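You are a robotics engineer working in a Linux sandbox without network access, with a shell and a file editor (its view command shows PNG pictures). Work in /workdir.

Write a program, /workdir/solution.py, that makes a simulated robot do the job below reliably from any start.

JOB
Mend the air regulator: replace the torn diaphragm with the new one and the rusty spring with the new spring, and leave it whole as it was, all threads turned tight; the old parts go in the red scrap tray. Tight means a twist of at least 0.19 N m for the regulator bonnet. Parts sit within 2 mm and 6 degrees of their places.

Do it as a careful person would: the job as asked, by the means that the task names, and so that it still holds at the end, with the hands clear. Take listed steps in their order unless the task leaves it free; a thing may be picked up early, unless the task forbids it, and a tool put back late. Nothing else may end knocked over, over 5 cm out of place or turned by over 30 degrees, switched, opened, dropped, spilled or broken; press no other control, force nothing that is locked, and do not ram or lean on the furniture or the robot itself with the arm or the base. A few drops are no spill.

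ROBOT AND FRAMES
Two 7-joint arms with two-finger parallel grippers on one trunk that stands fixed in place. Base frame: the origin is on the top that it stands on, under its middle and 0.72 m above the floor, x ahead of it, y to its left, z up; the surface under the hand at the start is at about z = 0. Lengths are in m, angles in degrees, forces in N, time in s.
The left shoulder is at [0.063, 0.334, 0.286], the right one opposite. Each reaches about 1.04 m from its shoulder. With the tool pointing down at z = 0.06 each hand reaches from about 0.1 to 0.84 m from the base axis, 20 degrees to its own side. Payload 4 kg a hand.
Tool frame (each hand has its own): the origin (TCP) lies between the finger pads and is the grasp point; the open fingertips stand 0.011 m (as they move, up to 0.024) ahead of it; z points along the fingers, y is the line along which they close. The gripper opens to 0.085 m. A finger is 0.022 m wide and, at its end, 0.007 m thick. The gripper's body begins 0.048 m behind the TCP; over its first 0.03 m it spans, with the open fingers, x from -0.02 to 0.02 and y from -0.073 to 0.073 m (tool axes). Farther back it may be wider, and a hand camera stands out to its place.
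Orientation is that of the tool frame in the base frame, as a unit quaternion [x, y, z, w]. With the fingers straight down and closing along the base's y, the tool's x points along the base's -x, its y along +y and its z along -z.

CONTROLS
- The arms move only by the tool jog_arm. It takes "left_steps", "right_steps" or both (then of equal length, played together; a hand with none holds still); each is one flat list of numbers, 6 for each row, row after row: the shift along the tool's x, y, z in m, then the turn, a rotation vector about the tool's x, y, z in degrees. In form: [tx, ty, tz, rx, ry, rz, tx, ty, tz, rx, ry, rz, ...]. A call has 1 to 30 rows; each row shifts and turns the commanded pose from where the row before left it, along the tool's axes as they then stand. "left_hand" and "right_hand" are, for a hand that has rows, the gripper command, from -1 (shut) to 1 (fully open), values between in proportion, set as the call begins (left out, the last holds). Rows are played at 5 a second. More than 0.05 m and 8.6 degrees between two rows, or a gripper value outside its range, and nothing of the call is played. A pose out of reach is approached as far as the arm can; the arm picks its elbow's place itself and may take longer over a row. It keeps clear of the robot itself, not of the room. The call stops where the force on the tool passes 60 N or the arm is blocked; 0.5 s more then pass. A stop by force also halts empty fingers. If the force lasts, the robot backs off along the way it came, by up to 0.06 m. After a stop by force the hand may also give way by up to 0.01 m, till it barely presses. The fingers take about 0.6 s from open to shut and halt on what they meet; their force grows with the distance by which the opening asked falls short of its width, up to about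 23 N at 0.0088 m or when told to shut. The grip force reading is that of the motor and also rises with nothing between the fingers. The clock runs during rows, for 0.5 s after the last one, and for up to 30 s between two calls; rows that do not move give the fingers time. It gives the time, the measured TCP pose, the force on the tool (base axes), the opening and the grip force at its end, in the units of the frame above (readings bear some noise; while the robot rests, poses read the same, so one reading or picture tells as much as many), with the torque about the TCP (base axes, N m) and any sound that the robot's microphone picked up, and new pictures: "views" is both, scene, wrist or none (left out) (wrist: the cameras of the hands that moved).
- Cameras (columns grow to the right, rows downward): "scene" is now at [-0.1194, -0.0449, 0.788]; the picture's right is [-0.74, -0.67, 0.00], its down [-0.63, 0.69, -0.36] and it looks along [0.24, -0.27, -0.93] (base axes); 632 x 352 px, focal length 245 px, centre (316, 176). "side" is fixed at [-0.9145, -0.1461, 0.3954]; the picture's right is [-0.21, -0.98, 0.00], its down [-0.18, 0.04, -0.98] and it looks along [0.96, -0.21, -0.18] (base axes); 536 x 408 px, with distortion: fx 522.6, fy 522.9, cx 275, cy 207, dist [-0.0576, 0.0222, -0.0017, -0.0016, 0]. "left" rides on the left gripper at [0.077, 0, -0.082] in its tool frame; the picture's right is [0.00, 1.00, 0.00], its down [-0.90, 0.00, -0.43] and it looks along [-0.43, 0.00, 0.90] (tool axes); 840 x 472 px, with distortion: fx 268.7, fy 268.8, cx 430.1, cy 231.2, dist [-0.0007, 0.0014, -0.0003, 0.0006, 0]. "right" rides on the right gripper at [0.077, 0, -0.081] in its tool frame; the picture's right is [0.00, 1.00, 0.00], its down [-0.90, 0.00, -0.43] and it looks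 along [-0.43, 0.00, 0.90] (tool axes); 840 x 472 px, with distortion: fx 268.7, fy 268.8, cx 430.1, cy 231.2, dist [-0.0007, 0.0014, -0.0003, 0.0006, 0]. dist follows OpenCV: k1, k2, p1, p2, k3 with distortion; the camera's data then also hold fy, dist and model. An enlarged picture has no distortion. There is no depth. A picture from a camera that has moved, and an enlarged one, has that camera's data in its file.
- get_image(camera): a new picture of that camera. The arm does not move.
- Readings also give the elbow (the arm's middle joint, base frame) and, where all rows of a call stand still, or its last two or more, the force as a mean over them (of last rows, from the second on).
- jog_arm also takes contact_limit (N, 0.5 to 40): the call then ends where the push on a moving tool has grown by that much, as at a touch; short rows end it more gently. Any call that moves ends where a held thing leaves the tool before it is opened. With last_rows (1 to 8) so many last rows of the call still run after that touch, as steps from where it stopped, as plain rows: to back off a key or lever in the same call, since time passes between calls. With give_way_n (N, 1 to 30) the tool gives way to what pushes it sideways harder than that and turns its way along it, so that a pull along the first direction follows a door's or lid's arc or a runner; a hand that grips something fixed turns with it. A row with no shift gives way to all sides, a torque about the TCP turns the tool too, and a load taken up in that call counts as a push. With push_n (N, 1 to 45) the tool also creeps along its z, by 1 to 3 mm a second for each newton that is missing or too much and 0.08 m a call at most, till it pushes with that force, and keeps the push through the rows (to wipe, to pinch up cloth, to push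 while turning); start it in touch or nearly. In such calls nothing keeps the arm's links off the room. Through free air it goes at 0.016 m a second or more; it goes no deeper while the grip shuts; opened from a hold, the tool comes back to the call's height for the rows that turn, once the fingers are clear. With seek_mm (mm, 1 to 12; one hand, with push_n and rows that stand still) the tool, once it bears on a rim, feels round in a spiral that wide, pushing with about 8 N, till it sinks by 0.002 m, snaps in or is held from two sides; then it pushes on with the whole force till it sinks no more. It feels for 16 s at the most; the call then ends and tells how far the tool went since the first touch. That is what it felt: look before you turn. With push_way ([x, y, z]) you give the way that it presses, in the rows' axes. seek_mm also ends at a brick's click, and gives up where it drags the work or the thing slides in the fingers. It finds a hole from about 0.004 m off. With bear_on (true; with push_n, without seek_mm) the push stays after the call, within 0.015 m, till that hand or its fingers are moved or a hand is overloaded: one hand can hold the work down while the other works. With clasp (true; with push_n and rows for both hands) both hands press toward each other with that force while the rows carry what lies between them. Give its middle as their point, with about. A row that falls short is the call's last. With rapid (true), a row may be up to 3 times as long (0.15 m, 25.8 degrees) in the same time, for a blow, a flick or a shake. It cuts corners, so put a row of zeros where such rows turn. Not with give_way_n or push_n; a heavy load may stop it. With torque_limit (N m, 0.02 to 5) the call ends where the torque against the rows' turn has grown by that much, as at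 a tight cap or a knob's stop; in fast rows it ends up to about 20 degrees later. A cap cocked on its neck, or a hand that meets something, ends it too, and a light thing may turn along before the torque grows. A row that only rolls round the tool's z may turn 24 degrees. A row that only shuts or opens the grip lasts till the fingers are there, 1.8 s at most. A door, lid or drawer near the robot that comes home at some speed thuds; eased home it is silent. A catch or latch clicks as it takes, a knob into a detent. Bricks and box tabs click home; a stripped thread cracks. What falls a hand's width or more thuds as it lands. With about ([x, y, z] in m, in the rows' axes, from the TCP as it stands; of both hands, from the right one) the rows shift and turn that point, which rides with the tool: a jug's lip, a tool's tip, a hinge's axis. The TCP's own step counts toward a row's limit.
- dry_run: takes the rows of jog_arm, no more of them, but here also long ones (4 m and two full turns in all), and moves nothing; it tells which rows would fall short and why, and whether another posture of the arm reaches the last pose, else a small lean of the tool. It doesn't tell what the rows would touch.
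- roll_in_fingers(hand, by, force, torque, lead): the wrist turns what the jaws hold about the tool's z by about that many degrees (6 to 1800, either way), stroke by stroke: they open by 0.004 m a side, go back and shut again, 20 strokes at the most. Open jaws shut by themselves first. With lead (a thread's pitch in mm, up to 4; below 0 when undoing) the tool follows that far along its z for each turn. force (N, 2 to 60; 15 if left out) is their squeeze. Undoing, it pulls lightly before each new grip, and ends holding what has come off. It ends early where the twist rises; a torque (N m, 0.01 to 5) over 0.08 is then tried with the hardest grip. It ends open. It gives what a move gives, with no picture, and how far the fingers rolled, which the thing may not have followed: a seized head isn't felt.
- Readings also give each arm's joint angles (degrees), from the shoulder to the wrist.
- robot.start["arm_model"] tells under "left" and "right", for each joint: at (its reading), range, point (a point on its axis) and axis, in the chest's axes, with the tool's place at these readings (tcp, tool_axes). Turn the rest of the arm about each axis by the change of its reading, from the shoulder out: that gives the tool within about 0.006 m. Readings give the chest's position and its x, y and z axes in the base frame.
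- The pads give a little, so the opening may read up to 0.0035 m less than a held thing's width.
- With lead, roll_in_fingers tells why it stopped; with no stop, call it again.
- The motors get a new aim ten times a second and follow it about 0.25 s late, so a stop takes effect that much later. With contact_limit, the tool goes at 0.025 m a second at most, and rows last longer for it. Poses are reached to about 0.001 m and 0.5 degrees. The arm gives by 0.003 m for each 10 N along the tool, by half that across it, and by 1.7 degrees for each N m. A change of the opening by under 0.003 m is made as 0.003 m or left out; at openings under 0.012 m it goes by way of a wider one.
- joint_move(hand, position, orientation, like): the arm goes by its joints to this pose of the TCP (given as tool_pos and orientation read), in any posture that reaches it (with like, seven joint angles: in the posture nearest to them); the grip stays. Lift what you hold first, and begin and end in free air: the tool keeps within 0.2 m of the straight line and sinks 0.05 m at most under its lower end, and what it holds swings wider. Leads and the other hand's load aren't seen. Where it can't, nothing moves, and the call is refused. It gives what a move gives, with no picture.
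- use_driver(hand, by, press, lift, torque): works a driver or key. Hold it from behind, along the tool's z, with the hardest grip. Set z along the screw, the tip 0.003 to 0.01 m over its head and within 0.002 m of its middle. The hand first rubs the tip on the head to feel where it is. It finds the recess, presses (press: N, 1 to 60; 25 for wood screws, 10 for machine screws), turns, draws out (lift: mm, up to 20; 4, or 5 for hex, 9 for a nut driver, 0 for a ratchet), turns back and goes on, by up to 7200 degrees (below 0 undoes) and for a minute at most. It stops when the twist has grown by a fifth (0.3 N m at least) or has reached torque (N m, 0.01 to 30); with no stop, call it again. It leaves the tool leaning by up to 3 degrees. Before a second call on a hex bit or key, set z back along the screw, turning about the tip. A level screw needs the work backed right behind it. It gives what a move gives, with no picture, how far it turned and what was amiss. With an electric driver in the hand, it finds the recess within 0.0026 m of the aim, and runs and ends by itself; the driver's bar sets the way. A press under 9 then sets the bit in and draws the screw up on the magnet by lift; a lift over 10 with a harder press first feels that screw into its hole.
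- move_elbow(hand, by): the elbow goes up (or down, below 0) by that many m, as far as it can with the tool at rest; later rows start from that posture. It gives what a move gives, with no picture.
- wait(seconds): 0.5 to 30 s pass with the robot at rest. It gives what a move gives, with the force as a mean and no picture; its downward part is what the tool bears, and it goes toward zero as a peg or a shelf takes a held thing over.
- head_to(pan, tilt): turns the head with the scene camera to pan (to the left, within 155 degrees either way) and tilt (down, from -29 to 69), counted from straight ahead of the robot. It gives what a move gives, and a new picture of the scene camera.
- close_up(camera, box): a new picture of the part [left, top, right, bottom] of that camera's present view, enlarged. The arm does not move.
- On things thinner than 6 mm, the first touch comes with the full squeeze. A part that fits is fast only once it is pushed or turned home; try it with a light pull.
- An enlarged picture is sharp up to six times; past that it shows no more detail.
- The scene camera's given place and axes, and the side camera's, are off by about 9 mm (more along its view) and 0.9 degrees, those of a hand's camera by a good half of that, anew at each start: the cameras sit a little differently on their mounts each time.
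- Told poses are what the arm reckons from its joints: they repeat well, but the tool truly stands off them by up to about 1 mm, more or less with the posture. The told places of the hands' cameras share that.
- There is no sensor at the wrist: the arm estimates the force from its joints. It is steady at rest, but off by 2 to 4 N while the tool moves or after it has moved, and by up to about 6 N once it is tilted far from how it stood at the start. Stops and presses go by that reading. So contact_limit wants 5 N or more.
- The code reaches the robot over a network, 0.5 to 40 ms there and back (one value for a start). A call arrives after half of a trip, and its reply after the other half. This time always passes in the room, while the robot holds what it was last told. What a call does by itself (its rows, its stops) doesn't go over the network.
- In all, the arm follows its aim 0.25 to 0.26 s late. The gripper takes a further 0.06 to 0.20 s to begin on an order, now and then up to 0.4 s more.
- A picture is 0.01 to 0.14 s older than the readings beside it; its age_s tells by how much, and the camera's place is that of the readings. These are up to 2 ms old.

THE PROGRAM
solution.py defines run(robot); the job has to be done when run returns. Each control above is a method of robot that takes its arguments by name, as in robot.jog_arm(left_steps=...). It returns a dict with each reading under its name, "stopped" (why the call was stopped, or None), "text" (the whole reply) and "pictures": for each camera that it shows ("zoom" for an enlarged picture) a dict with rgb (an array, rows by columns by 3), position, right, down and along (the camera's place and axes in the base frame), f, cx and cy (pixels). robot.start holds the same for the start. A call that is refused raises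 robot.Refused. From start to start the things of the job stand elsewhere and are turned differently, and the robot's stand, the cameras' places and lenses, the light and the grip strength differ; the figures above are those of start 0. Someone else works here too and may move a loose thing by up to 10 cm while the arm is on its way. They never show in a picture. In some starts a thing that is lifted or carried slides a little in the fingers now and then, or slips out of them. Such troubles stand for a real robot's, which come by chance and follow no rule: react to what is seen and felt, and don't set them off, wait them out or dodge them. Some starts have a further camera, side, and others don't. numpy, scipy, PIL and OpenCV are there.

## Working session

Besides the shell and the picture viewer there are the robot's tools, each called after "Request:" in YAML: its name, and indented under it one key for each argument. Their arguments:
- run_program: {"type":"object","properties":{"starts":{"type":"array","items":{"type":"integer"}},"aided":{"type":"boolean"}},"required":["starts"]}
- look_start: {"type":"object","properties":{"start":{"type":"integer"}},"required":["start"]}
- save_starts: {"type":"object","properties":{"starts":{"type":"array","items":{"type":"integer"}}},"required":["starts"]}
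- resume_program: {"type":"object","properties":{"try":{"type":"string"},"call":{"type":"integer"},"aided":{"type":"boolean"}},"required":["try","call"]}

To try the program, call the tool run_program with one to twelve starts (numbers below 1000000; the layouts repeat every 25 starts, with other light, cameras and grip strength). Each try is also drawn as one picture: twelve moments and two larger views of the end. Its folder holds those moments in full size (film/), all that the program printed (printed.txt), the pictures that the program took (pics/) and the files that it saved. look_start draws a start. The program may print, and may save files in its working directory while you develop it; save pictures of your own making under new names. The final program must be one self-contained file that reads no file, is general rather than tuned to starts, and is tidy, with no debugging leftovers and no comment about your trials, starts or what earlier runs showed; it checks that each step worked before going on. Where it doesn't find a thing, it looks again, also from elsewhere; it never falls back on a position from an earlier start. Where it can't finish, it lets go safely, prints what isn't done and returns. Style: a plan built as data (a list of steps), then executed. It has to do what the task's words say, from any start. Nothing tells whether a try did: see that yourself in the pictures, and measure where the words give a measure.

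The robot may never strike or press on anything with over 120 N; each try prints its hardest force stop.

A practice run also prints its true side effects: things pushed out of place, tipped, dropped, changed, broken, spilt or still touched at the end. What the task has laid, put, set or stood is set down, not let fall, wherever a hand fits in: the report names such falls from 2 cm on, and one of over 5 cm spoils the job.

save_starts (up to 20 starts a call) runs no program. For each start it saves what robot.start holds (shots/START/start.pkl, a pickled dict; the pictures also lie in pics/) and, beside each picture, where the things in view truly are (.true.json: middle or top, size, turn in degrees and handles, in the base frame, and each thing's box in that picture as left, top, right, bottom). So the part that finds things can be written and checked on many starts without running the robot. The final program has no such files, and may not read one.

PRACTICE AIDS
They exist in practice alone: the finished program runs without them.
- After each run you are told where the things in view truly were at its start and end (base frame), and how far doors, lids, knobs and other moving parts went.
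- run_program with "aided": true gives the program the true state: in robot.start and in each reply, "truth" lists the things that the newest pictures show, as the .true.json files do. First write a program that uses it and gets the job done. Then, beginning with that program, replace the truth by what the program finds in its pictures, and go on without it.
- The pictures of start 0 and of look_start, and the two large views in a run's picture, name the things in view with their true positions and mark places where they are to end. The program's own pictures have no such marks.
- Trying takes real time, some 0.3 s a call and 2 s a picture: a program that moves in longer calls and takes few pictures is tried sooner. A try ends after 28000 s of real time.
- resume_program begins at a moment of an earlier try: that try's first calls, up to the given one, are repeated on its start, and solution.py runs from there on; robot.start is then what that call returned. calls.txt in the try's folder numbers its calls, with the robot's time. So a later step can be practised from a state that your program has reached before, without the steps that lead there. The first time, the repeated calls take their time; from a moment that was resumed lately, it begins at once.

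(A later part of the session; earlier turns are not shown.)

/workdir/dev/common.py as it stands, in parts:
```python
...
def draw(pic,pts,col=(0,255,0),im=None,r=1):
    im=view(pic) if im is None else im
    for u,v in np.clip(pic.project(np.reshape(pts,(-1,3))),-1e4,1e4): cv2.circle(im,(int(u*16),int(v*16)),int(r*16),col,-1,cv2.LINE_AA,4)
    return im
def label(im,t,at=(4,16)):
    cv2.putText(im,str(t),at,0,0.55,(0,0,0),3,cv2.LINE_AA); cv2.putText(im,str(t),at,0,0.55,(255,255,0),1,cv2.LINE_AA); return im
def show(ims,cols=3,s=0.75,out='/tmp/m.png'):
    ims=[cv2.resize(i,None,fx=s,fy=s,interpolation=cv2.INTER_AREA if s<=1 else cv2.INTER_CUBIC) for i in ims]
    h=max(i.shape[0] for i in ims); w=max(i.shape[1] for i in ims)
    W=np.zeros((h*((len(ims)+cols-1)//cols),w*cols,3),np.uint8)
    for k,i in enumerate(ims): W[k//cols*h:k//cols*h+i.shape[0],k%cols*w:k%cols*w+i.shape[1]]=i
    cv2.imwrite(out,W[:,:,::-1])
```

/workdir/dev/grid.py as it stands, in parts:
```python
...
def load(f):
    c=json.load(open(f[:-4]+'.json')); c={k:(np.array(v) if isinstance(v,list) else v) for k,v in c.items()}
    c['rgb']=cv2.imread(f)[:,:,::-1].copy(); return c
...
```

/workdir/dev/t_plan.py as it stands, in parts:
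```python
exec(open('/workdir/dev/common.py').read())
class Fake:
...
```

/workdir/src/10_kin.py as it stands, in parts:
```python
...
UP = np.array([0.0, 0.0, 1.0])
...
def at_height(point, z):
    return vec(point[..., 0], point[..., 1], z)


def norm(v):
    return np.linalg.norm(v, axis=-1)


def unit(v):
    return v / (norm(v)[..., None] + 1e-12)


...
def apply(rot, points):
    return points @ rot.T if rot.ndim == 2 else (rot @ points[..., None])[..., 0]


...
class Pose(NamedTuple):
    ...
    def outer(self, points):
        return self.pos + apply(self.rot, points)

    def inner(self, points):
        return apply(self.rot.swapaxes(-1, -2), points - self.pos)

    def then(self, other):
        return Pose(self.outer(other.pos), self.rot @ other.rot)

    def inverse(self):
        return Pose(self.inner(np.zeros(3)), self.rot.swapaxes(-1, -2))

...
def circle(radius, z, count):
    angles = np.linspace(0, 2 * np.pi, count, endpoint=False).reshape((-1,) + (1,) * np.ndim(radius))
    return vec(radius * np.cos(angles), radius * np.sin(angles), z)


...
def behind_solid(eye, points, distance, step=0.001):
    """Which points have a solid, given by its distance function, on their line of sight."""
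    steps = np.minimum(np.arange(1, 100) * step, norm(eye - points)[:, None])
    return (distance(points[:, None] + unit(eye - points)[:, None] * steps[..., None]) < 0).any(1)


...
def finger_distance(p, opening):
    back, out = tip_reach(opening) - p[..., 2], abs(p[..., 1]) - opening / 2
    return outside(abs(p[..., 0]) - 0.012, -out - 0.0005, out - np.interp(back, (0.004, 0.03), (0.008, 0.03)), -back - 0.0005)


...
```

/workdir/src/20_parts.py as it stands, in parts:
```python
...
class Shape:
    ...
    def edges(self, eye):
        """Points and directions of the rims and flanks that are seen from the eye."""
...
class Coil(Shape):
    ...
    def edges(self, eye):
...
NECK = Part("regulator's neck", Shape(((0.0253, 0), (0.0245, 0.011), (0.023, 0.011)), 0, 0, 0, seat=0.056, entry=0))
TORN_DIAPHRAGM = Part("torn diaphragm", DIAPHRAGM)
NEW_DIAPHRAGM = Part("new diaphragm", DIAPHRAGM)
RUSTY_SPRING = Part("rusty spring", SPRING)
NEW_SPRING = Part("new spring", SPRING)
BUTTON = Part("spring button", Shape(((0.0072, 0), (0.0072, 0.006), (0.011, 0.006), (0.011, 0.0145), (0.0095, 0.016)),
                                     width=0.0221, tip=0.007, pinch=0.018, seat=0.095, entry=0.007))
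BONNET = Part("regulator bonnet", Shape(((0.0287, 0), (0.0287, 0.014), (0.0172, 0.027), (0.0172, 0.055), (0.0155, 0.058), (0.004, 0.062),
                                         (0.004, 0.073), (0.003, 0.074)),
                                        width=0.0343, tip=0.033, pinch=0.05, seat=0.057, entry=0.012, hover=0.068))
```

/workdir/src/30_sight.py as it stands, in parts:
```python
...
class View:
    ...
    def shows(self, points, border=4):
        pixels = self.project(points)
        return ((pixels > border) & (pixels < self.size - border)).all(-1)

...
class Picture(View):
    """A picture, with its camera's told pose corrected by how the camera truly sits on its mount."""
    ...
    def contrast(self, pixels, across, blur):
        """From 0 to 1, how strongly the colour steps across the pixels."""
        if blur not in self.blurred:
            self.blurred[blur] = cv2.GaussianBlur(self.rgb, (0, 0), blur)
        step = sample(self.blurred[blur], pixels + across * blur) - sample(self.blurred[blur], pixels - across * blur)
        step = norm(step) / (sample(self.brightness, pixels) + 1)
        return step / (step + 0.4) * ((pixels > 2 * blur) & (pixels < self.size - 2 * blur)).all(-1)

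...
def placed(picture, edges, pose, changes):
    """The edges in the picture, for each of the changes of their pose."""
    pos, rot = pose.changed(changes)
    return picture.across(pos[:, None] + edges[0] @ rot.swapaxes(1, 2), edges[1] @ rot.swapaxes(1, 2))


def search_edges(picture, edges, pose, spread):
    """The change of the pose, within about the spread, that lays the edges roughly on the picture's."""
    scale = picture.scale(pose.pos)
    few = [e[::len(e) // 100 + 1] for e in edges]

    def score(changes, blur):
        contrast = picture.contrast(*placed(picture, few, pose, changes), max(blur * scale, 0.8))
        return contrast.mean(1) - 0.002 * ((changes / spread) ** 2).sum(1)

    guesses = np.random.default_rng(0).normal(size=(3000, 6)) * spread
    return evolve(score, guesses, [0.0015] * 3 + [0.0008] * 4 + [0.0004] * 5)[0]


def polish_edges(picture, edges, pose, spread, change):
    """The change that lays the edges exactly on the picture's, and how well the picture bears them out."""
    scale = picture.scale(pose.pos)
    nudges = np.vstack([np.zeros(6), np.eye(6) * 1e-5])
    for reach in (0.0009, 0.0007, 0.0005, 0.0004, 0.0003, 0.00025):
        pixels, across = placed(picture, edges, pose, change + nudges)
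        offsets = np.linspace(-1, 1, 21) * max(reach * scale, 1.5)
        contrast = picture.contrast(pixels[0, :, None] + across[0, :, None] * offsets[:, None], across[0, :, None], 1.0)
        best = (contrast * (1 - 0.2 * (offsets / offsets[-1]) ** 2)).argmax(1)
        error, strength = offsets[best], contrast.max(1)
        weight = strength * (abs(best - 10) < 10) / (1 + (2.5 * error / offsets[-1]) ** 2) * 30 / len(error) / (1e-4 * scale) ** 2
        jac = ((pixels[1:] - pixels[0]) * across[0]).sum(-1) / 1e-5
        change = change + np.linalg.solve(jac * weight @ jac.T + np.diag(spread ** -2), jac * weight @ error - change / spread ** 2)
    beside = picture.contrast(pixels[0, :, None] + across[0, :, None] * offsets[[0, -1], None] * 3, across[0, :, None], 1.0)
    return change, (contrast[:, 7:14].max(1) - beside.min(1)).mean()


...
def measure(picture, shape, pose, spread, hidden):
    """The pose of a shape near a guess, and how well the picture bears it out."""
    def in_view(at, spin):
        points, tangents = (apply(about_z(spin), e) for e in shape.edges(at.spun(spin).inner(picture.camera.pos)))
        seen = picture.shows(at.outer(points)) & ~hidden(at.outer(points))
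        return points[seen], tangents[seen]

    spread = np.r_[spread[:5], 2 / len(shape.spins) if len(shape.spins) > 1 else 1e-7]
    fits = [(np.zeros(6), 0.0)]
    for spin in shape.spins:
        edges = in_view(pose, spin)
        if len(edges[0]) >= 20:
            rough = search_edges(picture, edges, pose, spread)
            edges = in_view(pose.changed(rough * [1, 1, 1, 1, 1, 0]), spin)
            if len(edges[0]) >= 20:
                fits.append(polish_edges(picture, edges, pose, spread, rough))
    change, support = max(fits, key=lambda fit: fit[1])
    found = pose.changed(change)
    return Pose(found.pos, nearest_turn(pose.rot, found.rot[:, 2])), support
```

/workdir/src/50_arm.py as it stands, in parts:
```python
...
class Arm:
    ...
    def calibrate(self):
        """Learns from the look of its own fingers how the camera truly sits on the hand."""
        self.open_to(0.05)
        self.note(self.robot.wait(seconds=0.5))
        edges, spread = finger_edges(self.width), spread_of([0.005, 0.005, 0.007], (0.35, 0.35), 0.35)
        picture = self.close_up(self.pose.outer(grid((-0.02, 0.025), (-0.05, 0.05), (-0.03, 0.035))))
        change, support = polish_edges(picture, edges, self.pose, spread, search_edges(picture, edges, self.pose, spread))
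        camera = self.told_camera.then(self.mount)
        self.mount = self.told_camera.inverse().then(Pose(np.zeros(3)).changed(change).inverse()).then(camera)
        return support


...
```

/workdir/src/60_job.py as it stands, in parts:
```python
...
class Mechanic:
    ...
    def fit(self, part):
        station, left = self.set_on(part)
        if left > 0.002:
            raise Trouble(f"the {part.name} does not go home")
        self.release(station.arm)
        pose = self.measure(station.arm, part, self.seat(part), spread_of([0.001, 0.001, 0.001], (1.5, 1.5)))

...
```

```bash
cd /workdir && grep -h -E "^  M|CHOOSE|Trouble|Done" runs/019_start3/printed.txt | cut -c1-260; cat dev/common.py dev/fake.py
```

```text
Done: calibrate the hand cameras.
Done: map the bench.
  M0 regulator bonnet sup=0.35 ok pos=[0.1203 0.1849 0.0574] tilt=0.0 moved=[7.  0.4 0.4] err=[ 0.3 -0.1  0.4] truth=[0.12, 0.185, 0.094] z[0.057, 0.131] yaw-90.0 tilt0 @13 cpu=0.2
Done: locate the regulator.
Done: locate the scrap tray.
  M1 new diaphragm sup=0.44 ok pos=[0.093  0.0696 0.    ] tilt=0.0 moved=[-2.5 -0.7  0. ] err=[-1.  -0.4  0. ] truth=[0.094, 0.07, 0.009] z[0.0, 0.018] yaw48.0 tilt0 @24 cpu=0.1
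Done: locate the new diaphragm.
  M2 new spring sup=0.05 NO pos=[0.1015 0.3131 0.    ] tilt=0.0 moved=[-3.5  4.1  0. ] err=[-105.5  230.1    0.5] truth=[0.207, 0.083, 0.017] z[0.0, 0.034] yaw-87.0 tilt0 @24 cpu=1.0
  M3 new spring sup=0.26 ok pos=[ 0.2083  0.0834 -0.    ] tilt=0.0 moved=[-0.6  0.2 -0. ] err=[1.3 0.4 0.5] truth=[0.207, 0.083, 0.017] z[0.0, 0.034] yaw-87.0 tilt0 @24 cpu=0.8
Done: locate the new spring.
Done: choose where the idle arm waits.
  CHOOSE regulator bonnet right mark=0.98 tilt=-0
  M4 regulator bonnet sup=0.33 ok pos=[0.1206 0.1849 0.0572] tilt=0.0 moved=[0.3 0.  0.2] err=[ 0.6 -0.1  0.2] truth=[0.12, 0.185, 0.094] z[0.057, 0.131] yaw-90.0 tilt0 @33 cpu=0.2
Done: unscrew the bonnet.
  M5 regulator bonnet HELD sup=0.16 NO pos=[0.2612 0.1837 0.0691] tilt=0.6 moved=[ 1.  -1.1  1.1] err=[ 0.1 -1.7  1.6] truth=[0.261, 0.185, 0.104] z[0.067, 0.142] yaw-20.0 tilt0 @156 cpu=0.1
  M6 regulator bonnet sup=0.24 ok pos=[0.2609 0.1859 0.0013] tilt=0.0 moved=[0.6 1.  1.3] err=[-0.1  0.9  1.3] truth=[0.261, 0.185, 0.037] z[0.0, 0.074] yaw-20.0 tilt0 @165 cpu=0.1
Done: lay the bonnet aside.
  CHOOSE spring button right mark=0.97 tilt=-0
  M7 spring button sup=0.38 ok pos=[0.1209 0.1847 0.0955] tilt=0.0 moved=[ 0.7 -0.2  0.5] err=[ 0.9 -0.3  0.5] truth=[0.12, 0.185, 0.103] z[0.095, 0.111] yaw-91.0 tilt0 @168 cpu=0.1
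  M8 spring button HELD sup=0.36 ok pos=[0.2607 0.3049 0.0504] tilt=1.0 moved=[0.5 0.1 1.3] err=[ 0.7 -1.   1.9] truth=[0.26, 0.306, 0.057] z[0.048, 0.065] yaw-130.0 tilt1 @179 cpu=0.1
  M9 spring button sup=0.41 ok pos=[0.2601 0.3053 0.0006] tilt=0.0 moved=[-0.2  0.4  0.6] err=[ 0.1 -0.7  0.6] truth=[0.26, 0.306, 0.008] z[0.0, 0.016] yaw-130.0 tilt0 @187 cpu=0.1
Done: lay the spring button aside.
  CHOOSE rusty spring right mark=0.85 tilt=10
  M10 rusty spring sup=0.33 ok pos=[0.1198 0.1851 0.0664] tilt=0.0 moved=[-0.5  0.2 -0.6] err=[-0.2  0.1 -0.1] truth=[0.12, 0.185, 0.084] z[0.067, 0.101] yaw-90.0 tilt0 @191 cpu=0.9
  M11 rusty spring HELD sup=0.33 ok pos=[ 0.217  -0.0881  0.0557] tilt=1.1 moved=[1.  0.3 1.9] err=[-0.3 -0.3  1.7] truth=[0.217, -0.088, 0.071] z[0.054, 0.089] yaw-40.0 tilt0 @204 cpu=0.8
  M12 rusty spring sup=0.25 ok pos=[ 0.2157 -0.0881  0.0034] tilt=0.0 moved=[-0.4  0.1 -0.6] err=[-0.3 -0.1 -0.1] truth=[0.216, -0.088, 0.021] z[0.004, 0.038] yaw-41.0 tilt0 @212 cpu=0.8
Done: scrap the rusty spring.
  CHOOSE torn diaphragm right mark=0.72 tilt=10
  M13 torn diaphragm sup=0.32 ok pos=[0.1207 0.1851 0.0631] tilt=0.0 moved=[0.4 0.2 0.1] err=[0.7 0.1 0.1] truth=[0.12, 0.185, 0.072] z[0.063, 0.081] yaw-90.0 tilt0 @216 cpu=0.1
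  M14 torn diaphragm HELD sup=0.30 ok pos=[ 0.1568 -0.0856  0.0542] tilt=0.9 moved=[ 0.4 -0.1  0.4] err=[0.7 0.3 0.2] truth=[0.156, -0.086, 0.063] z[0.054, 0.072] yaw-60.0 tilt0 @226 cpu=0.2
  M15 torn diaphragm sup=0.40 ok pos=[ 0.1566 -0.0853  0.0042] tilt=0.0 moved=[0.5 0.2 0.2] err=[0.6 0.7 0.2] truth=[0.156, -0.086, 0.013] z[0.004, 0.022] yaw-60.0 tilt0 @234 cpu=0.2
Done: scrap the torn diaphragm.
  CHOOSE new diaphragm right mark=0.70 tilt=20
  M16 new diaphragm sup=0.36 ok pos=[ 0.0945  0.07   -0.0003] tilt=0.0 moved=[ 1.6  0.3 -0.3] err=[ 0.5 -0.  -0.3] truth=[0.094, 0.07, 0.009] z[0.0, 0.018] yaw48.0 tilt0 @239 cpu=0.2
  M17 new diaphragm HELD sup=0.34 ok pos=[0.1204 0.185  0.1129] tilt=1.5 moved=[0.1 0.2 0.3] err=[ 0.1 -0.  -0.1] truth=[0.12, 0.185, 0.122] z[0.113, 0.131] yaw18.0 tilt0 @250 cpu=0.2
  M18 regulator's neck sup=0.24 ok pos=[0.1196 0.185  0.0552] tilt=0.0 moved=[-0.7  0.1 -0.8] err=[-0.4  0.  -0.8] truth= cpu=0.1
  M19 new diaphragm sup=0.33 ok pos=[0.1201 0.1849 0.0627] tilt=0.9 moved=[ 0.5 -0.1 -0.3] err=[ 0.2 -0.1 -0.3] truth=[0.12, 0.185, 0.072] z[0.063, 0.081] yaw18.0 tilt0 @258 cpu=0.2
Done: fit the new diaphragm.
  CHOOSE new spring right mark=0.97 tilt=-0
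  M20 new spring sup=0.24 ok pos=[ 0.2074  0.0824 -0.0002] tilt=0.0 moved=[-0.9 -1.1 -0.2] err=[ 0.4 -0.6  0.3] truth=[0.207, 0.083, 0.017] z[0.0, 0.034] yaw-87.0 tilt0 @263 cpu=0.8
  M21 new spring HELD sup=0.32 ok pos=[0.1207 0.1856 0.1159] tilt=1.2 moved=[ 1.1  0.6 -0.9] err=[ 0.5 -0.7 -0.7] truth=[0.12, 0.186, 0.134] z[0.117, 0.151] yaw-97.0 tilt0 @273 cpu=0.8
  M22 regulator's neck sup=0.17 NO pos=[0.1184 0.1839 0.055 ] tilt=0.0 moved=[-1.2 -1.1 -0.2] err=[-1.6 -1.1 -1. ] truth= cpu=0.1
  M23 new spring sup=0.28 ok pos=[0.1193 0.1846 0.0662] tilt=1.0 moved=[-0.3 -0.4 -0.8] err=[-0.5 -0.2 -0.3] truth=[0.12, 0.185, 0.084] z[0.067, 0.101] yaw-97.0 tilt0 @284 cpu=0.8
Done: fit the new spring.
  CHOOSE spring button right mark=0.96 tilt=-0
  M24 spring button sup=0.42 ok pos=[0.2607 0.3057 0.0014] tilt=0.0 moved=[0.6 0.4 0.8] err=[ 0.7 -0.3  1.4] truth=[0.26, 0.306, 0.008] z[0.0, 0.016] yaw-130.0 tilt0 @290 cpu=0.1
  M25 spring button HELD sup=0.10 NO pos=[0.1199 0.1843 0.1442] tilt=3.9 moved=[ 0.6 -0.1 -0.7] err=[ 1.5 -0.8  0.6] truth=[0.119, 0.185, 0.152] z[0.143, 0.16] yaw-140.0 tilt0 @301 cpu=0.1
  M26 regulator's neck sup=0.51 ok pos=[0.1199 0.1849 0.0556] tilt=0.0 moved=[ 0.3 -0.1  0.4] err=[-0.1 -0.1 -0.4] truth= cpu=0.1
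  M27 spring button sup=0.36 ok pos=[0.12   0.1852 0.0964] tilt=0.2 moved=[0.2 0.4 1.4] err=[1.1 0.2 1.4] truth=[0.119, 0.185, 0.103] z[0.095, 0.111] yaw-140.0 tilt0 @310 cpu=0.1
Done: put the spring button back.
  CHOOSE regulator bonnet right mark=0.96 tilt=-0
  M28 regulator bonnet sup=0.29 ok pos=[0.2619 0.1853 0.0009] tilt=0.0 moved=[ 0.9 -0.6 -0.4] err=[0.9 0.3 0.9] truth=[0.261, 0.185, 0.037] z[0.0, 0.074] yaw-20.0 tilt0 @313 cpu=0.1
  M29 regulator bonnet HELD sup=0.24 ok pos=[0.1197 0.1851 0.1277] tilt=0.6 moved=[0.6 0.4 3. ] err=[1.  1.4 3.7] truth=[0.119, 0.184, 0.161] z[0.124, 0.198] yaw30.0 tilt0 @326 cpu=0.1
  M30 regulator's neck sup=0.20 ok pos=[0.1191 0.1833 0.0557] tilt=0.0 moved=[-0.8 -1.6  0.1] err=[-0.9 -1.7 -0.3] truth= cpu=0.1
Done: screw the bonnet on tight.
Done: take the hands away.
import re,glob,json,sys,pickle,time,os
os.chdir('/workdir')
for f in sorted(glob.glob('src/*.py')): exec(compile(open(f).read(),f,'exec'))
sys.path.insert(0,'dev'); from grid import load; from truth import truth_of
np.set_printoptions(precision=4, suppress=True, linewidth=200)
NOMOUNT=Pose(np.zeros(3))
def survey_data(s): return pickle.load(open(f'data/survey{s}.pkl','rb'))
def view(pic,g=0.8): return (255*(pic.rgb/255)**g).astype(np.uint8)
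def draw(pic,pts,col=(0,255,0),im=None,r=1):
    im=view(pic) if im is None else im
    for u,v in np.clip(pic.project(np.reshape(pts,(-1,3))),-1e4,1e4): cv2.circle(im,(int(u*16),int(v*16)),int(r*16),col,-1,cv2.LINE_AA,4)
    return im
def label(im,t,at=(4,16)):
    cv2.putText(im,str(t),at,0,0.55,(0,0,0),3,cv2.LINE_AA); cv2.putText(im,str(t),at,0,0.55,(255,255,0),1,cv2.LINE_AA); return im
def show(ims,cols=3,s=0.75,out='/tmp/m.png'):
    ims=[cv2.resize(i,None,fx=s,fy=s,interpolation=cv2.INTER_AREA if s<=1 else cv2.INTER_CUBIC) for i in ims]
    h=max(i.shape[0] for i in ims); w=max(i.shape[1] for i in ims)
    W=np.zeros((h*((len(ims)+cols-1)//cols),w*cols,3),np.uint8)
    for k,i in enumerate(ims): W[k//cols*h:k//cols*h+i.shape[0],k%cols*w:k%cols*w+i.shape[1]]=i
    cv2.imwrite(out,W[:,:,::-1])
# kinematic stand-in for checking the program's logic and routes without the simulator
exec(open('/workdir/dev/t_plan.py').read().split("if __name__")[0])
class Sim:
    Refused=KeyError
    def __init__(s,n):
        s.start=pickle.load(open(f'shots/{n}/start.pkl','rb')); s.r=dict(s.start,stopped=None); s.t=0; s.swings=0
    def jog_arm(s,**k):
        h='left' if 'left_steps' in k else 'right'; arm=[a for a in s.m.arms if a.hand==h][0]; rows=np.reshape(k[h+'_steps'],(-1,6))
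        assert norm(rows[:,:3]).max()<=.05 and norm(rows[:,3:]).max()<=8.6 and len(rows)<=30
        p=arm.pose; q=arm.q[None]
        for w in rows:
            p=p.changed(np.r_[w[:3],np.radians(w[3:])])
            for _ in range(3): q,e=arm.chain.step(q,Pose(p.pos[None],p.rot[None]))
        s.t+=.5+.2*len(rows); s.set(h,p,q[0])
        if h+'_hand' in k: s.r[h+'_width']=(k[h+'_hand']+1)/2*.085 or s.w
        return dict(s.r,stopped='torque' if 'torque_limit' in k and s.bump() else None)
    def bump(s): s.k=getattr(s,'k',0)+1; return s.k>12
    def set(s,h,p,q): s.r.update({h+'_tool_pos':p.pos,h+'_orientation':Rotation.from_matrix(p.rot).as_quat(),h+'_joint angles':q})
    def joint_move(s,hand,position,orientation,like):
        s.t+=abs(np.array(like)-s.r[hand+'_joint angles']).max()/19+.7; s.swings+=1
        s.set(hand,Pose(np.array(position),Rotation.from_quat(orientation).as_matrix()),np.array(like)); return s.r
    def wait(s,seconds): return s.r
def play(n):
    sim=Sim(n); m=sim.m=Mechanic(sim); room=room_of(n); m.places.update(room.places); pic=room.pic
    m.bare=pic.ground[bare_bench(pic,pic.covered_by(room.robot_balls(),0.003))]; m.room.bound(m.bare)
    for p in (NECK,TORN_DIAPHRAGM,RUSTY_SPRING,BUTTON,BONNET): m.places[p]=room.axis.raised(p.shape.seat)
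    def meas(arm,part,guess,*a,**k): sim.w=part.shape.width; return guess
    m.measure=meas; ch=m.choose; marks=[]
    def choose(part,*a,**k):
        s=ch(part,*a,**k); marks.append(f"{s.arm.hand[0]}{np.degrees(np.arctan2(-s.grasp.rot[2,0],-s.grasp.rot[2,2])):.0f}:{s.mark:.2f}"); return s
    m.choose=choose; t0=time.time()
    for words,step,*a in PLAN[6:]:
        try: step(m,*a)
        except Trouble as e: print('   TROUBLE',words,e); break
    print(n,*marks,f"sim {sim.t:.0f}s swings {sim.swings} cpu {time.time()-t0:.0f}")
if __name__=='__main__':
    for n in map(int,sys.argv[1:]) if len(sys.argv)>1 else range(25): play(n)
```

```bash
cd /workdir && cat > dev/mv.py <<'EOF'
exec(open('/workdir/dev/common.py').read())
PARTS={p.name:p for p in (NECK,TORN_DIAPHRAGM,NEW_DIAPHRAGM,RUSTY_SPRING,NEW_SPRING,BUTTON,BONNET)}
def ms(run):
    out=[]
    with open(f'runs/{run}/measures.pkl','rb') as f:
        while True:
            try: m=pickle.load(f)
            except EOFError: break
            m['run']=run; out.append(m)
    return out
def pic_of(m):
    raw=dict(m['raw']); raw['rgb']=cv2.imdecode(raw['rgb'],1); return Picture(raw,Pose(*m['mount']))
def hidden_of(m,pic):
    pose=Pose(*m['pose']); eye=pic.camera.pos
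    def hidden(points):
        h=behind_solid(pose.inner(eye),pose.inner(points),lambda p: finger_distance(p,m['width']))
        if m['held'] not in (None,m['part']):
            held=pose.then(Pose(*m['grasp']).inverse()); h|=behind_solid(held.inner(eye),held.inner(points),PARTS[m['held']].distance)
        return h
    return hidden
def overlay(m,pose=None,shape=None,pic=None,im=None,col=(0,255,0)):
    pic=pic or pic_of(m); pose=pose or Pose(*m['found']); shape=shape or PARTS[m['part']].shape
    p,_=shape.edges(pose.inner(pic.camera.pos)); p=pose.outer(p); p=p[~hidden_of(m,pic)(p)]
    return label(draw(pic,p,r=1.2,im=im,col=col),f"{m['run']} M{m['n']} {m['part']} {m['support']:.2f}")
if __name__=='__main__':
    ims=[]
    for a in sys.argv[1:]:
        run,ns=a.split(':'); M=ms(run)
        ims+=[overlay(M[int(n)]) for n in ns.split(',')]
    show(ims,2,1.0)
EOF
python dev/mv.py 019_start0:19,20 019_start3:18,22,26,30
```

```text
(no output)
```

View /tmp/m.png

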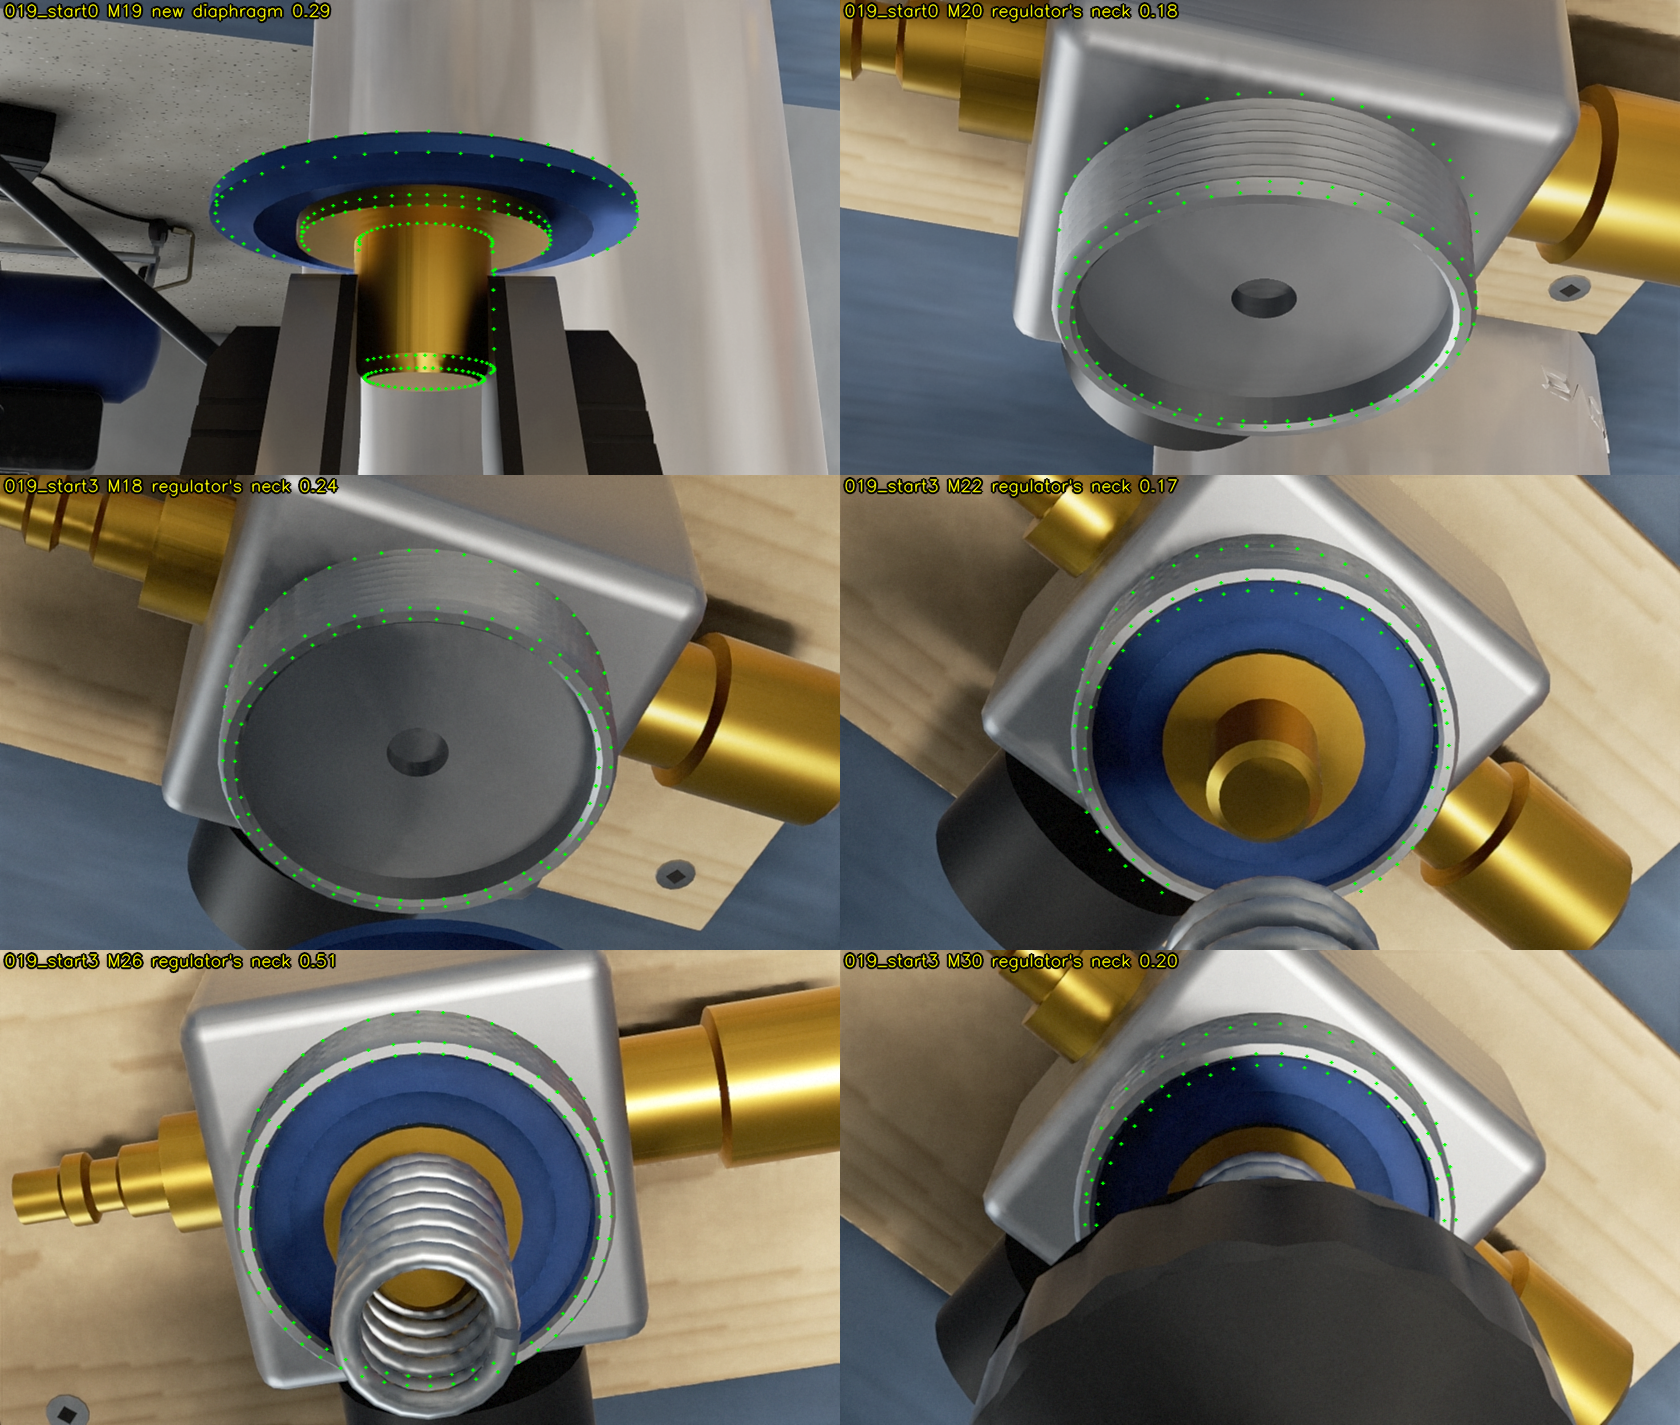

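```bash
cd /workdir && python - <<'EOF'
import re
s=open('src/30_sight.py').read()
a=s.index('def search_edges'); b=s.index('def polish_edges')
s=s[:a]+'''def search_edges(picture, edges, pose, spread, count):
    """Distinct changes of the pose, within about the spread, that lay the edges roughly on the picture's."""
    scale = picture.scale(pose.pos)
    few = [e[::len(e) // 70 + 1] for e in edges]
    random = np.random.default_rng(0)
    guesses = random.normal(size=(count, 6)) * spread * 1.2
    for blur, keep in ((0.0007, 150), (0.0004, 60)):
        pixels, across = placed(picture, few, pose, guesses)
        marks = picture.contrast(pixels, across, max(blur * scale, 0.8)).mean(1) - 0.002 * ((guesses / spread) ** 2).sum(1)
        best = np.argsort(-marks)[:keep]
        changes, pixels = guesses[best], pixels[best]
        guesses = np.vstack([changes, *(changes + random.normal(size=(20, keep, 6)) * spread * 0.15)])
    alike = norm(pixels[:, None] - pixels).mean(2) < 0.0006 * scale
    return changes[~np.tril(alike, -1).any(1)][:8]


'''+s[b:]
s=s.replace('''    return change, (contrast[:, 7:14].max(1) - beside.min(1)).mean()
''','''    return change, (contrast[:, 7:14].max(1) - beside.min(1)).mean() - 0.002 * ((change / spread) ** 2).sum()


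def fit_edges(picture, edges, pose, spread, count=12000):
    """The change of the pose that lays the edges best on the picture's, and how well the picture bears them out."""
    return max((polish_edges(picture, edges, pose, spread, change) for change in search_edges(picture, edges, pose, spread, count)),
               key=lambda fit: fit[1])
''')
s=s.replace('''            rough = search_edges(picture, edges, pose, spread)
''','''            rough, _ = fit_edges(picture, edges, pose, spread, 12000 // len(shape.spins) + 3000)
''')
open('src/30_sight.py','w').write(s)
s=open('src/50_arm.py').read()
s=s.replace("polish_edges(picture, edges, self.pose, spread, search_edges(picture, edges, self.pose, spread))","fit_edges(picture, edges, self.pose, spread, 30000)")
open('src/50_arm.py','w').write(s)
EOF
cat > dev/t_meas.py <<'EOF'
exec(open('/workdir/dev/mv.py').read().split("if __name__")[0])
HT=dict(diap=.018, spri=.034, butt=.016, bonn=.074)
def err_of(m,pose):
    if m['part']==NECK.name: return (pose.pos-m['axis'])*1000
    t=m['truth'].get(m['part'])
    if not t: return np.full(3,np.nan)
    c=np.array(t.get('centre') or t['top']); H=HT[m['part'].split()[-1][:4]]
    return (pose.outer(UP*H/2)-at_height(c,np.mean(t['foot_top_z'])))*1000
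def redo(m,spread=None):
    pic=pic_of(m); return measure(pic,PARTS[m['part']].shape,Pose(*m['guess']),m['spread'] if spread is None else spread,hidden_of(m,pic))
if __name__=='__main__':
    key=sys.argv[1]
    for run in sys.argv[2:]:
        for m in ms(run):
            if key not in m['part']: continue
            t0=time.time(); pose,sup=redo(m); pic=pic_of(m)
            el=np.degrees(np.arcsin(unit(pic.camera.pos-pose.pos)[2]))
            print(run,m['n'],m['part'],'HELD' if m['held']==m['part'] else '',f"el={el:.0f} sup {m['support']:.2f}->{sup:.2f}",'err',err_of(m,Pose(*m['found'])).round(1),'->',err_of(m,pose).round(1),f"tilt {np.degrees(np.arccos(min(1,pose.rot[2,2]))):.1f} {time.time()-t0:.1f}s")
EOF
python dev/t_meas.py neck 019_start{0,3,17}; python dev/t_meas.py bonnet 019_start{0,3,9,17};  python dev/t_meas.py button 019_start{0,3,9,17}
```

```text
019_start0 20 regulator's neck  el=38 sup 0.18->0.18 err [ 0.9  2.2 -0.3] -> [ 1.1  2.6 -0.4] tilt 0.0 0.3s
019_start0 22 regulator's neck  el=38 sup 0.18->0.18 err [ 1.2  2.3 -0.6] -> [ 1.4  2.6 -0.4] tilt 0.0 0.2s
019_start0 24 regulator's neck  el=35 sup 0.18->0.17 err [ 1.5  2.2 -0.6] -> [ 1.5  2.2 -0.3] tilt 0.0 0.2s
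019_start3 18 regulator's neck  el=53 sup 0.24->0.22 err [-0.4  0.  -0.8] -> [0.9 1.  0.3] tilt 0.0 0.2s
019_start3 22 regulator's neck  el=66 sup 0.17->0.56 err [-1.6 -1.1 -1. ] -> [ 0.  -0.3  0.2] tilt 0.0 0.2s
019_start3 26 regulator's neck  el=68 sup 0.51->0.51 err [-0.1 -0.1 -0.4] -> [-0.1 -0.1 -0.2] tilt 0.0 0.2s
019_start3 30 regulator's neck  el=69 sup 0.20->0.56 err [-0.9 -1.7 -0.3] -> [-0.4 -0.3 -0.3] tilt 0.0 0.2s
019_start17 21 regulator's neck  el=46 sup 0.30->0.29 err [ 1.3 -0.8 -0. ] -> [ 1.1 -0.9 -0.2] tilt 0.0 0.2s
019_start17 23 regulator's neck  el=46 sup 0.20->0.21 err [ 1.4 -0.6 -0.9] -> [ 1.5  0.6 -0.4] tilt 0.0 0.2s
019_start17 25 regulator's neck  el=46 sup 0.22->0.22 err [ 1.2 -1.  -1.5] -> [ 1.4  0.4 -0.9] tilt 0.0 0.2s
019_start0 0 regulator bonnet  el=67 sup 0.20->0.33 err [0.  0.6 0.3] -> [1.1 1.8 0. ] tilt 0.0 0.3s
019_start0 1 regulator bonnet  el=67 sup 0.17->0.33 err [2.4 3.4 0.1] -> [1.1 1.8 0.1] tilt 0.0 0.3s
019_start0 2 regulator bonnet  el=67 sup 0.33->0.33 err [1.1 1.8 0.1] -> [1.1 1.8 0.1] tilt 0.0 0.3s
019_start0 6 regulator bonnet  el=58 sup 0.38->0.36 err [-1.1  0.6  1.1] -> [-1.1  0.6  1.1] tilt 0.0 0.3s
019_start0 7 regulator bonnet HELD el=46 sup 0.32->0.33 err [-2.6 -0.7  0.5] -> [-2.7 -0.6  0.4] tilt 2.3 0.2s
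019_start0 8 regulator bonnet  el=58 sup 0.32->0.32 err [-2.  -0.3  0.8] -> [-2.  -0.2  0.8] tilt 0.0 0.3s
019_start3 0 regulator bonnet  el=75 sup 0.35->0.34 err [ 0.3 -0.1  0.4] -> [ 0.2 -0.1  0.4] tilt 0.0 0.2s
019_start3 4 regulator bonnet  el=69 sup 0.33->0.32 err [ 0.6 -0.1  0.2] -> [ 0.5 -0.1  0.2] tilt 0.0 0.3s
019_start3 5 regulator bonnet HELD el=60 sup 0.16->0.27 err [ 0.1 -1.7  1.6] -> [-0.1  0.2 -1.1] tilt 1.7 0.2s
019_start3 6 regulator bonnet  el=69 sup 0.24->0.29 err [-0.1  0.9  1.3] -> [ 0.4  0.3 -0. ] tilt 0.0 0.2s
019_start3 28 regulator bonnet  el=69 sup 0.29->0.29 err [0.9 0.3 0.9] -> [0.9 0.3 0.9] tilt 0.0 0.3s
019_start3 29 regulator bonnet HELD el=60 sup 0.24->0.28 err [1.  1.4 3.7] -> [-0.8 -0.2 -1.2] tilt 1.6 0.2s
019_start9 0 regulator bonnet  el=68 sup 0.35->0.35 err [0.9 1.3 0.3] -> [0.9 1.4 0.2] tilt 0.0 0.2s
019_start9 7 regulator bonnet  el=71 sup 0.38->0.38 err [-1.5  0.6  0.2] -> [-1.5  0.7  0.2] tilt 0.0 0.3s
019_start9 8 regulator bonnet HELD el=64 sup 0.27->0.33 err [-0.2 -0.4  3.8] -> [-1.5  0.7 -0.9] tilt 0.7 0.2s
019_start9 9 regulator bonnet HELD el=65 sup 0.20->0.27 err [-0.6 -1.1  5.2] -> [-0.1  0.9 -0.5] tilt 1.1 0.3s
019_start9 10 regulator bonnet HELD el=65 sup 0.24->0.26 err [-1.2 -0.1  3.7] -> [-0.3  1.1 -0.6] tilt 0.8 0.2s
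019_start17 0 regulator bonnet  el=72 sup 0.19->0.32 err [-1.7  0.4  0. ] -> [ 0.3 -0.7  0.1] tilt 0.0 0.2s
019_start17 1 regulator bonnet  el=72 sup 0.22->0.33 err [-1.   0.2  0.3] -> [ 0.4 -0.7  0.2] tilt 0.0 0.2s
019_start17 5 regulator bonnet  el=70 sup 0.18->0.31 err [ 0.1 -0.1  0. ] -> [0.8 0.8 0.4] tilt 0.0 0.2s
019_start17 6 regulator bonnet  el=70 sup 0.18->0.31 err [-0.1 -0.1  0.1] -> [0.7 0.8 0.4] tilt 0.0 0.2s
019_start17 7 regulator bonnet  el=70 sup 0.22->0.31 err [0.2 0.2 0. ] -> [0.6 0.8 0.4] tilt 0.0 0.2s
019_start17 8 regulator bonnet HELD el=63 sup 0.27->0.26 err [ 0.8  0.1 -0.9] -> [ 0.9  0.6 -0.1] tilt 0.8 0.3s
019_start17 9 regulator bonnet  el=70 sup 0.28->0.28 err [ 1.2  0.8 -0.2] -> [ 1.2  0.8 -0.2] tilt 0.0 0.2s
019_start0 9 spring button  el=57 sup 0.36->0.35 err [-2.3 -0.6  1. ] -> [-2.3 -0.6  1. ] tilt 0.0 0.3s
019_start0 10 spring button HELD el=46 sup 0.33->0.33 err [-1.4  0.3  0.8] -> [-1.2  0.3  1. ] tilt 0.1 0.2s
019_start0 11 spring button  el=57 sup 0.43->0.43 err [-2.1  0.6  0.9] -> [-2.1  0.6  0.9] tilt 0.0 0.2s
019_start3 7 spring button  el=64 sup 0.38->0.38 err [ 0.9 -0.3  0.5] -> [ 0.9 -0.3  0.5] tilt 0.0 0.3s
019_start3 8 spring button HELD el=54 sup 0.36->0.34 err [ 0.7 -1.   1.9] -> [ 0.7 -0.9  1.8] tilt 1.0 0.2s
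019_start3 9 spring button  el=63 sup 0.41->0.41 err [ 0.1 -0.7  0.6] -> [ 0.1 -0.7  0.6] tilt 0.0 0.3s
019_start3 24 spring button  el=64 sup 0.42->0.42 err [ 0.7 -0.3  1.4] -> [ 0.7 -0.3  1.4] tilt 0.0 0.3s
019_start3 25 spring button HELD el=54 sup 0.10->0.35 err [ 1.5 -0.8  0.6] -> [-0.4 -0.1 -0.8] tilt 0.5 0.2s
019_start3 27 spring button  el=64 sup 0.36->0.36 err [1.1 0.2 1.4] -> [1.1 0.2 1.4] tilt 0.2 0.3s
019_start17 10 spring button  el=51 sup 0.37->0.37 err [1.2 0.5 0.4] -> [1.2 0.5 0.4] tilt 0.0 0.2s
019_start17 11 spring button HELD el=38 sup 0.08->0.11 err [ 0.3 -0.4  1.1] -> [ 0.1 -0.5 -0.2] tilt 5.7 0.2s
019_start17 12 spring button  el=51 sup 0.41->0.41 err [2.6 0.  0.5] -> [2.6 0.  0.5] tilt 0.0 0.2s
```

```bash
cd /workdir && cat > dev/t_hough.py <<'EOF'
exec(open('/workdir/dev/t_meas.py').read().split("if __name__")[0])
def hough(m,pose,rs,zs):
    pic=pic_of(m); shape=PARTS[m['part']].shape; eye=pose.inner(pic.camera.pos); hid=hidden_of(m,pic)
    R,Z=np.meshgrid(rs,zs); pts=circle(R.ravel(),Z.ravel(),72); tan=unit(np.cross(UP,pts))
    # visibility taken from the nearest profile point
    prof=np.array(shape.profile); dense=np.vstack([np.linspace(a,b,8) for a,b in zip(prof,prof[1:])]+[np.linspace(prof[-1],[0,prof[-1,1]],12)])
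    dp=circle(dense[:,0],dense[:,1],72).reshape(-1,3); vis=(~behind_solid(eye,dp,shape.distance)&~hid(pose.outer(dp))&pic.shows(pose.outer(dp))).reshape(72,-1)
    near=cdist(np.c_[R.ravel(),Z.ravel()],dense).argmin(1); v=vis[:,near]
    px,ac=pic.across(pose.outer(pts.reshape(-1,3)),apply(pose.rot,tan.reshape(-1,3))); c=pic.contrast(px,ac,1.0).reshape(72,-1)
    return ((c*v).sum(0)).reshape(R.shape),v.sum(0).reshape(R.shape)
if __name__=='__main__':
    key=sys.argv[1]; least=float(sys.argv[2]); S=0;N=0;k=0
    for run in sys.argv[3:]:
        for m in ms(run):
            if key not in m['part']: continue
            pose,sup=redo(m)
            if sup<least: continue
            shape=PARTS[m['part']].shape
            rs=np.arange(0.001,shape.radius+.003,.0002); zs=np.arange(-.003,shape.height+.003,.0002)
            s,n=hough(m,pose,rs,zs); S=S+s; N=N+n; k+=1
    H=S/(N+3); f=max(2,min(8,1100//len(zs))); im=cv2.applyColorMap(np.clip(H/H.max()*255,0,255).astype(np.uint8),cv2.COLORMAP_TURBO)[:,:,::-1]
    im=cv2.resize(im[::-1].copy(),None,fx=f,fy=f,interpolation=cv2.INTER_CUBIC)
    P=lambda r,z:(int(((r-rs[0])/.0002+.5)*f),int(((zs[-1]-z)/.0002+.5)*f))
    for r,z in shape.profile: cv2.circle(im,P(r,z),4,(255,255,255),1)
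    for r in np.arange(5,31,5): label(im,r,P(r/1000,zs[0]+.0004)); cv2.line(im,P(r/1000,zs[0]),P(r/1000,zs[0]+.001),(255,255,255))
    for z in np.arange(0,76,5): label(im,z,P(rs[0],z/1000)); cv2.line(im,P(rs[0],z/1000),P(rs[0]+.002,z/1000),(255,255,255))
    from scipy.ndimage import maximum_filter
    for i,j in np.argwhere((maximum_filter(H,7)==H)&(H>.55*H.max())): print(f"r={rs[j]*1000:.1f} z={zs[i]*1000:.1f} {H[i,j]:.2f} n={N[i,j]/k:.0f}")
    cv2.imwrite(f'/tmp/h_{key}.png',im[:,:,::-1]); print(k,'pictures')
EOF
R="019_start0 019_start3 019_start9 019_start17"; for k in neck:0.25 diaphragm:0.28 button:0.3 bonnet:0.25; do echo $k; python dev/t_hough.py ${k%:*} ${k#*:} $R; done; python - <<'EOF'
exec(open('/workdir/dev/common.py').read())
a=[cv2.imread(f'/tmp/h_{k}.png')[:,:,::-1] for k in ('neck','diaphragm','button')]
show(a,2,0.8)
EOF
```

```text
neck:0.25
diaphragm:0.28
button:0.3
bonnet:0.25Traceback (most recent call last):
  File "/workdir/dev/t_hough.py", line 1, in <module>
    exec(open('/workdir/dev/t_meas.py').read().split("if __name__")[0])
    ~~~~^^^^^^^^^^^^^^^^^^^^^^^^^^^^^^^^^^^^^^^^^^^^^^^^^^^^^^^^^^^^^^^
  File "<string>", line 1
    exec(open('/workdir/dev/mv.py').read().split("
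                                                 ^
SyntaxError: unterminated string literal (detected at line 1)
Traceback (most recent call last):
  File "/workdir/dev/t_hough.py", line 1, in <module>
    exec(open('/workdir/dev/t_meas.py').read().split("if __name__")[0])
    ~~~~^^^^^^^^^^^^^^^^^^^^^^^^^^^^^^^^^^^^^^^^^^^^^^^^^^^^^^^^^^^^^^^
  File "<string>", line 1
    exec(open('/workdir/dev/mv.py').read().split("
                                                 ^
SyntaxError: unterminated string literal (detected at line 1)
Traceback (most recent call last):
  File "/workdir/dev/t_hough.py", line 1, in <module>
    exec(open('/workdir/dev/t_meas.py').read().split("if __name__")[0])
    ~~~~^^^^^^^^^^^^^^^^^^^^^^^^^^^^^^^^^^^^^^^^^^^^^^^^^^^^^^^^^^^^^^^
  File "<string>", line 1
    exec(open('/workdir/dev/mv.py').read().split("
                                                 ^
SyntaxError: unterminated string literal (detected at line 1)
Traceback (most recent call last):
  File "/workdir/dev/t_hough.py", line 1, in <module>
    exec(open('/workdir/dev/t_meas.py').read().split("if __name__")[0])
    ~~~~^^^^^^^^^^^^^^^^^^^^^^^^^^^^^^^^^^^^^^^^^^^^^^^^^^^^^^^^^^^^^^^
  File "<string>", line 1
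    exec(open('/workdir/dev/mv.py').read().split("
                                                 ^
SyntaxError: unterminated string literal (detected at line 1)
[ WARN:0@0.194] global loadsave.cpp:275 findDecoder imread_('/tmp/h_neck.png'): can't open/read file: check file path/integrity
Traceback (most recent call last):
  File "<stdin>", line 2, in <module>
TypeError: 'NoneType' object is not subscriptable
```

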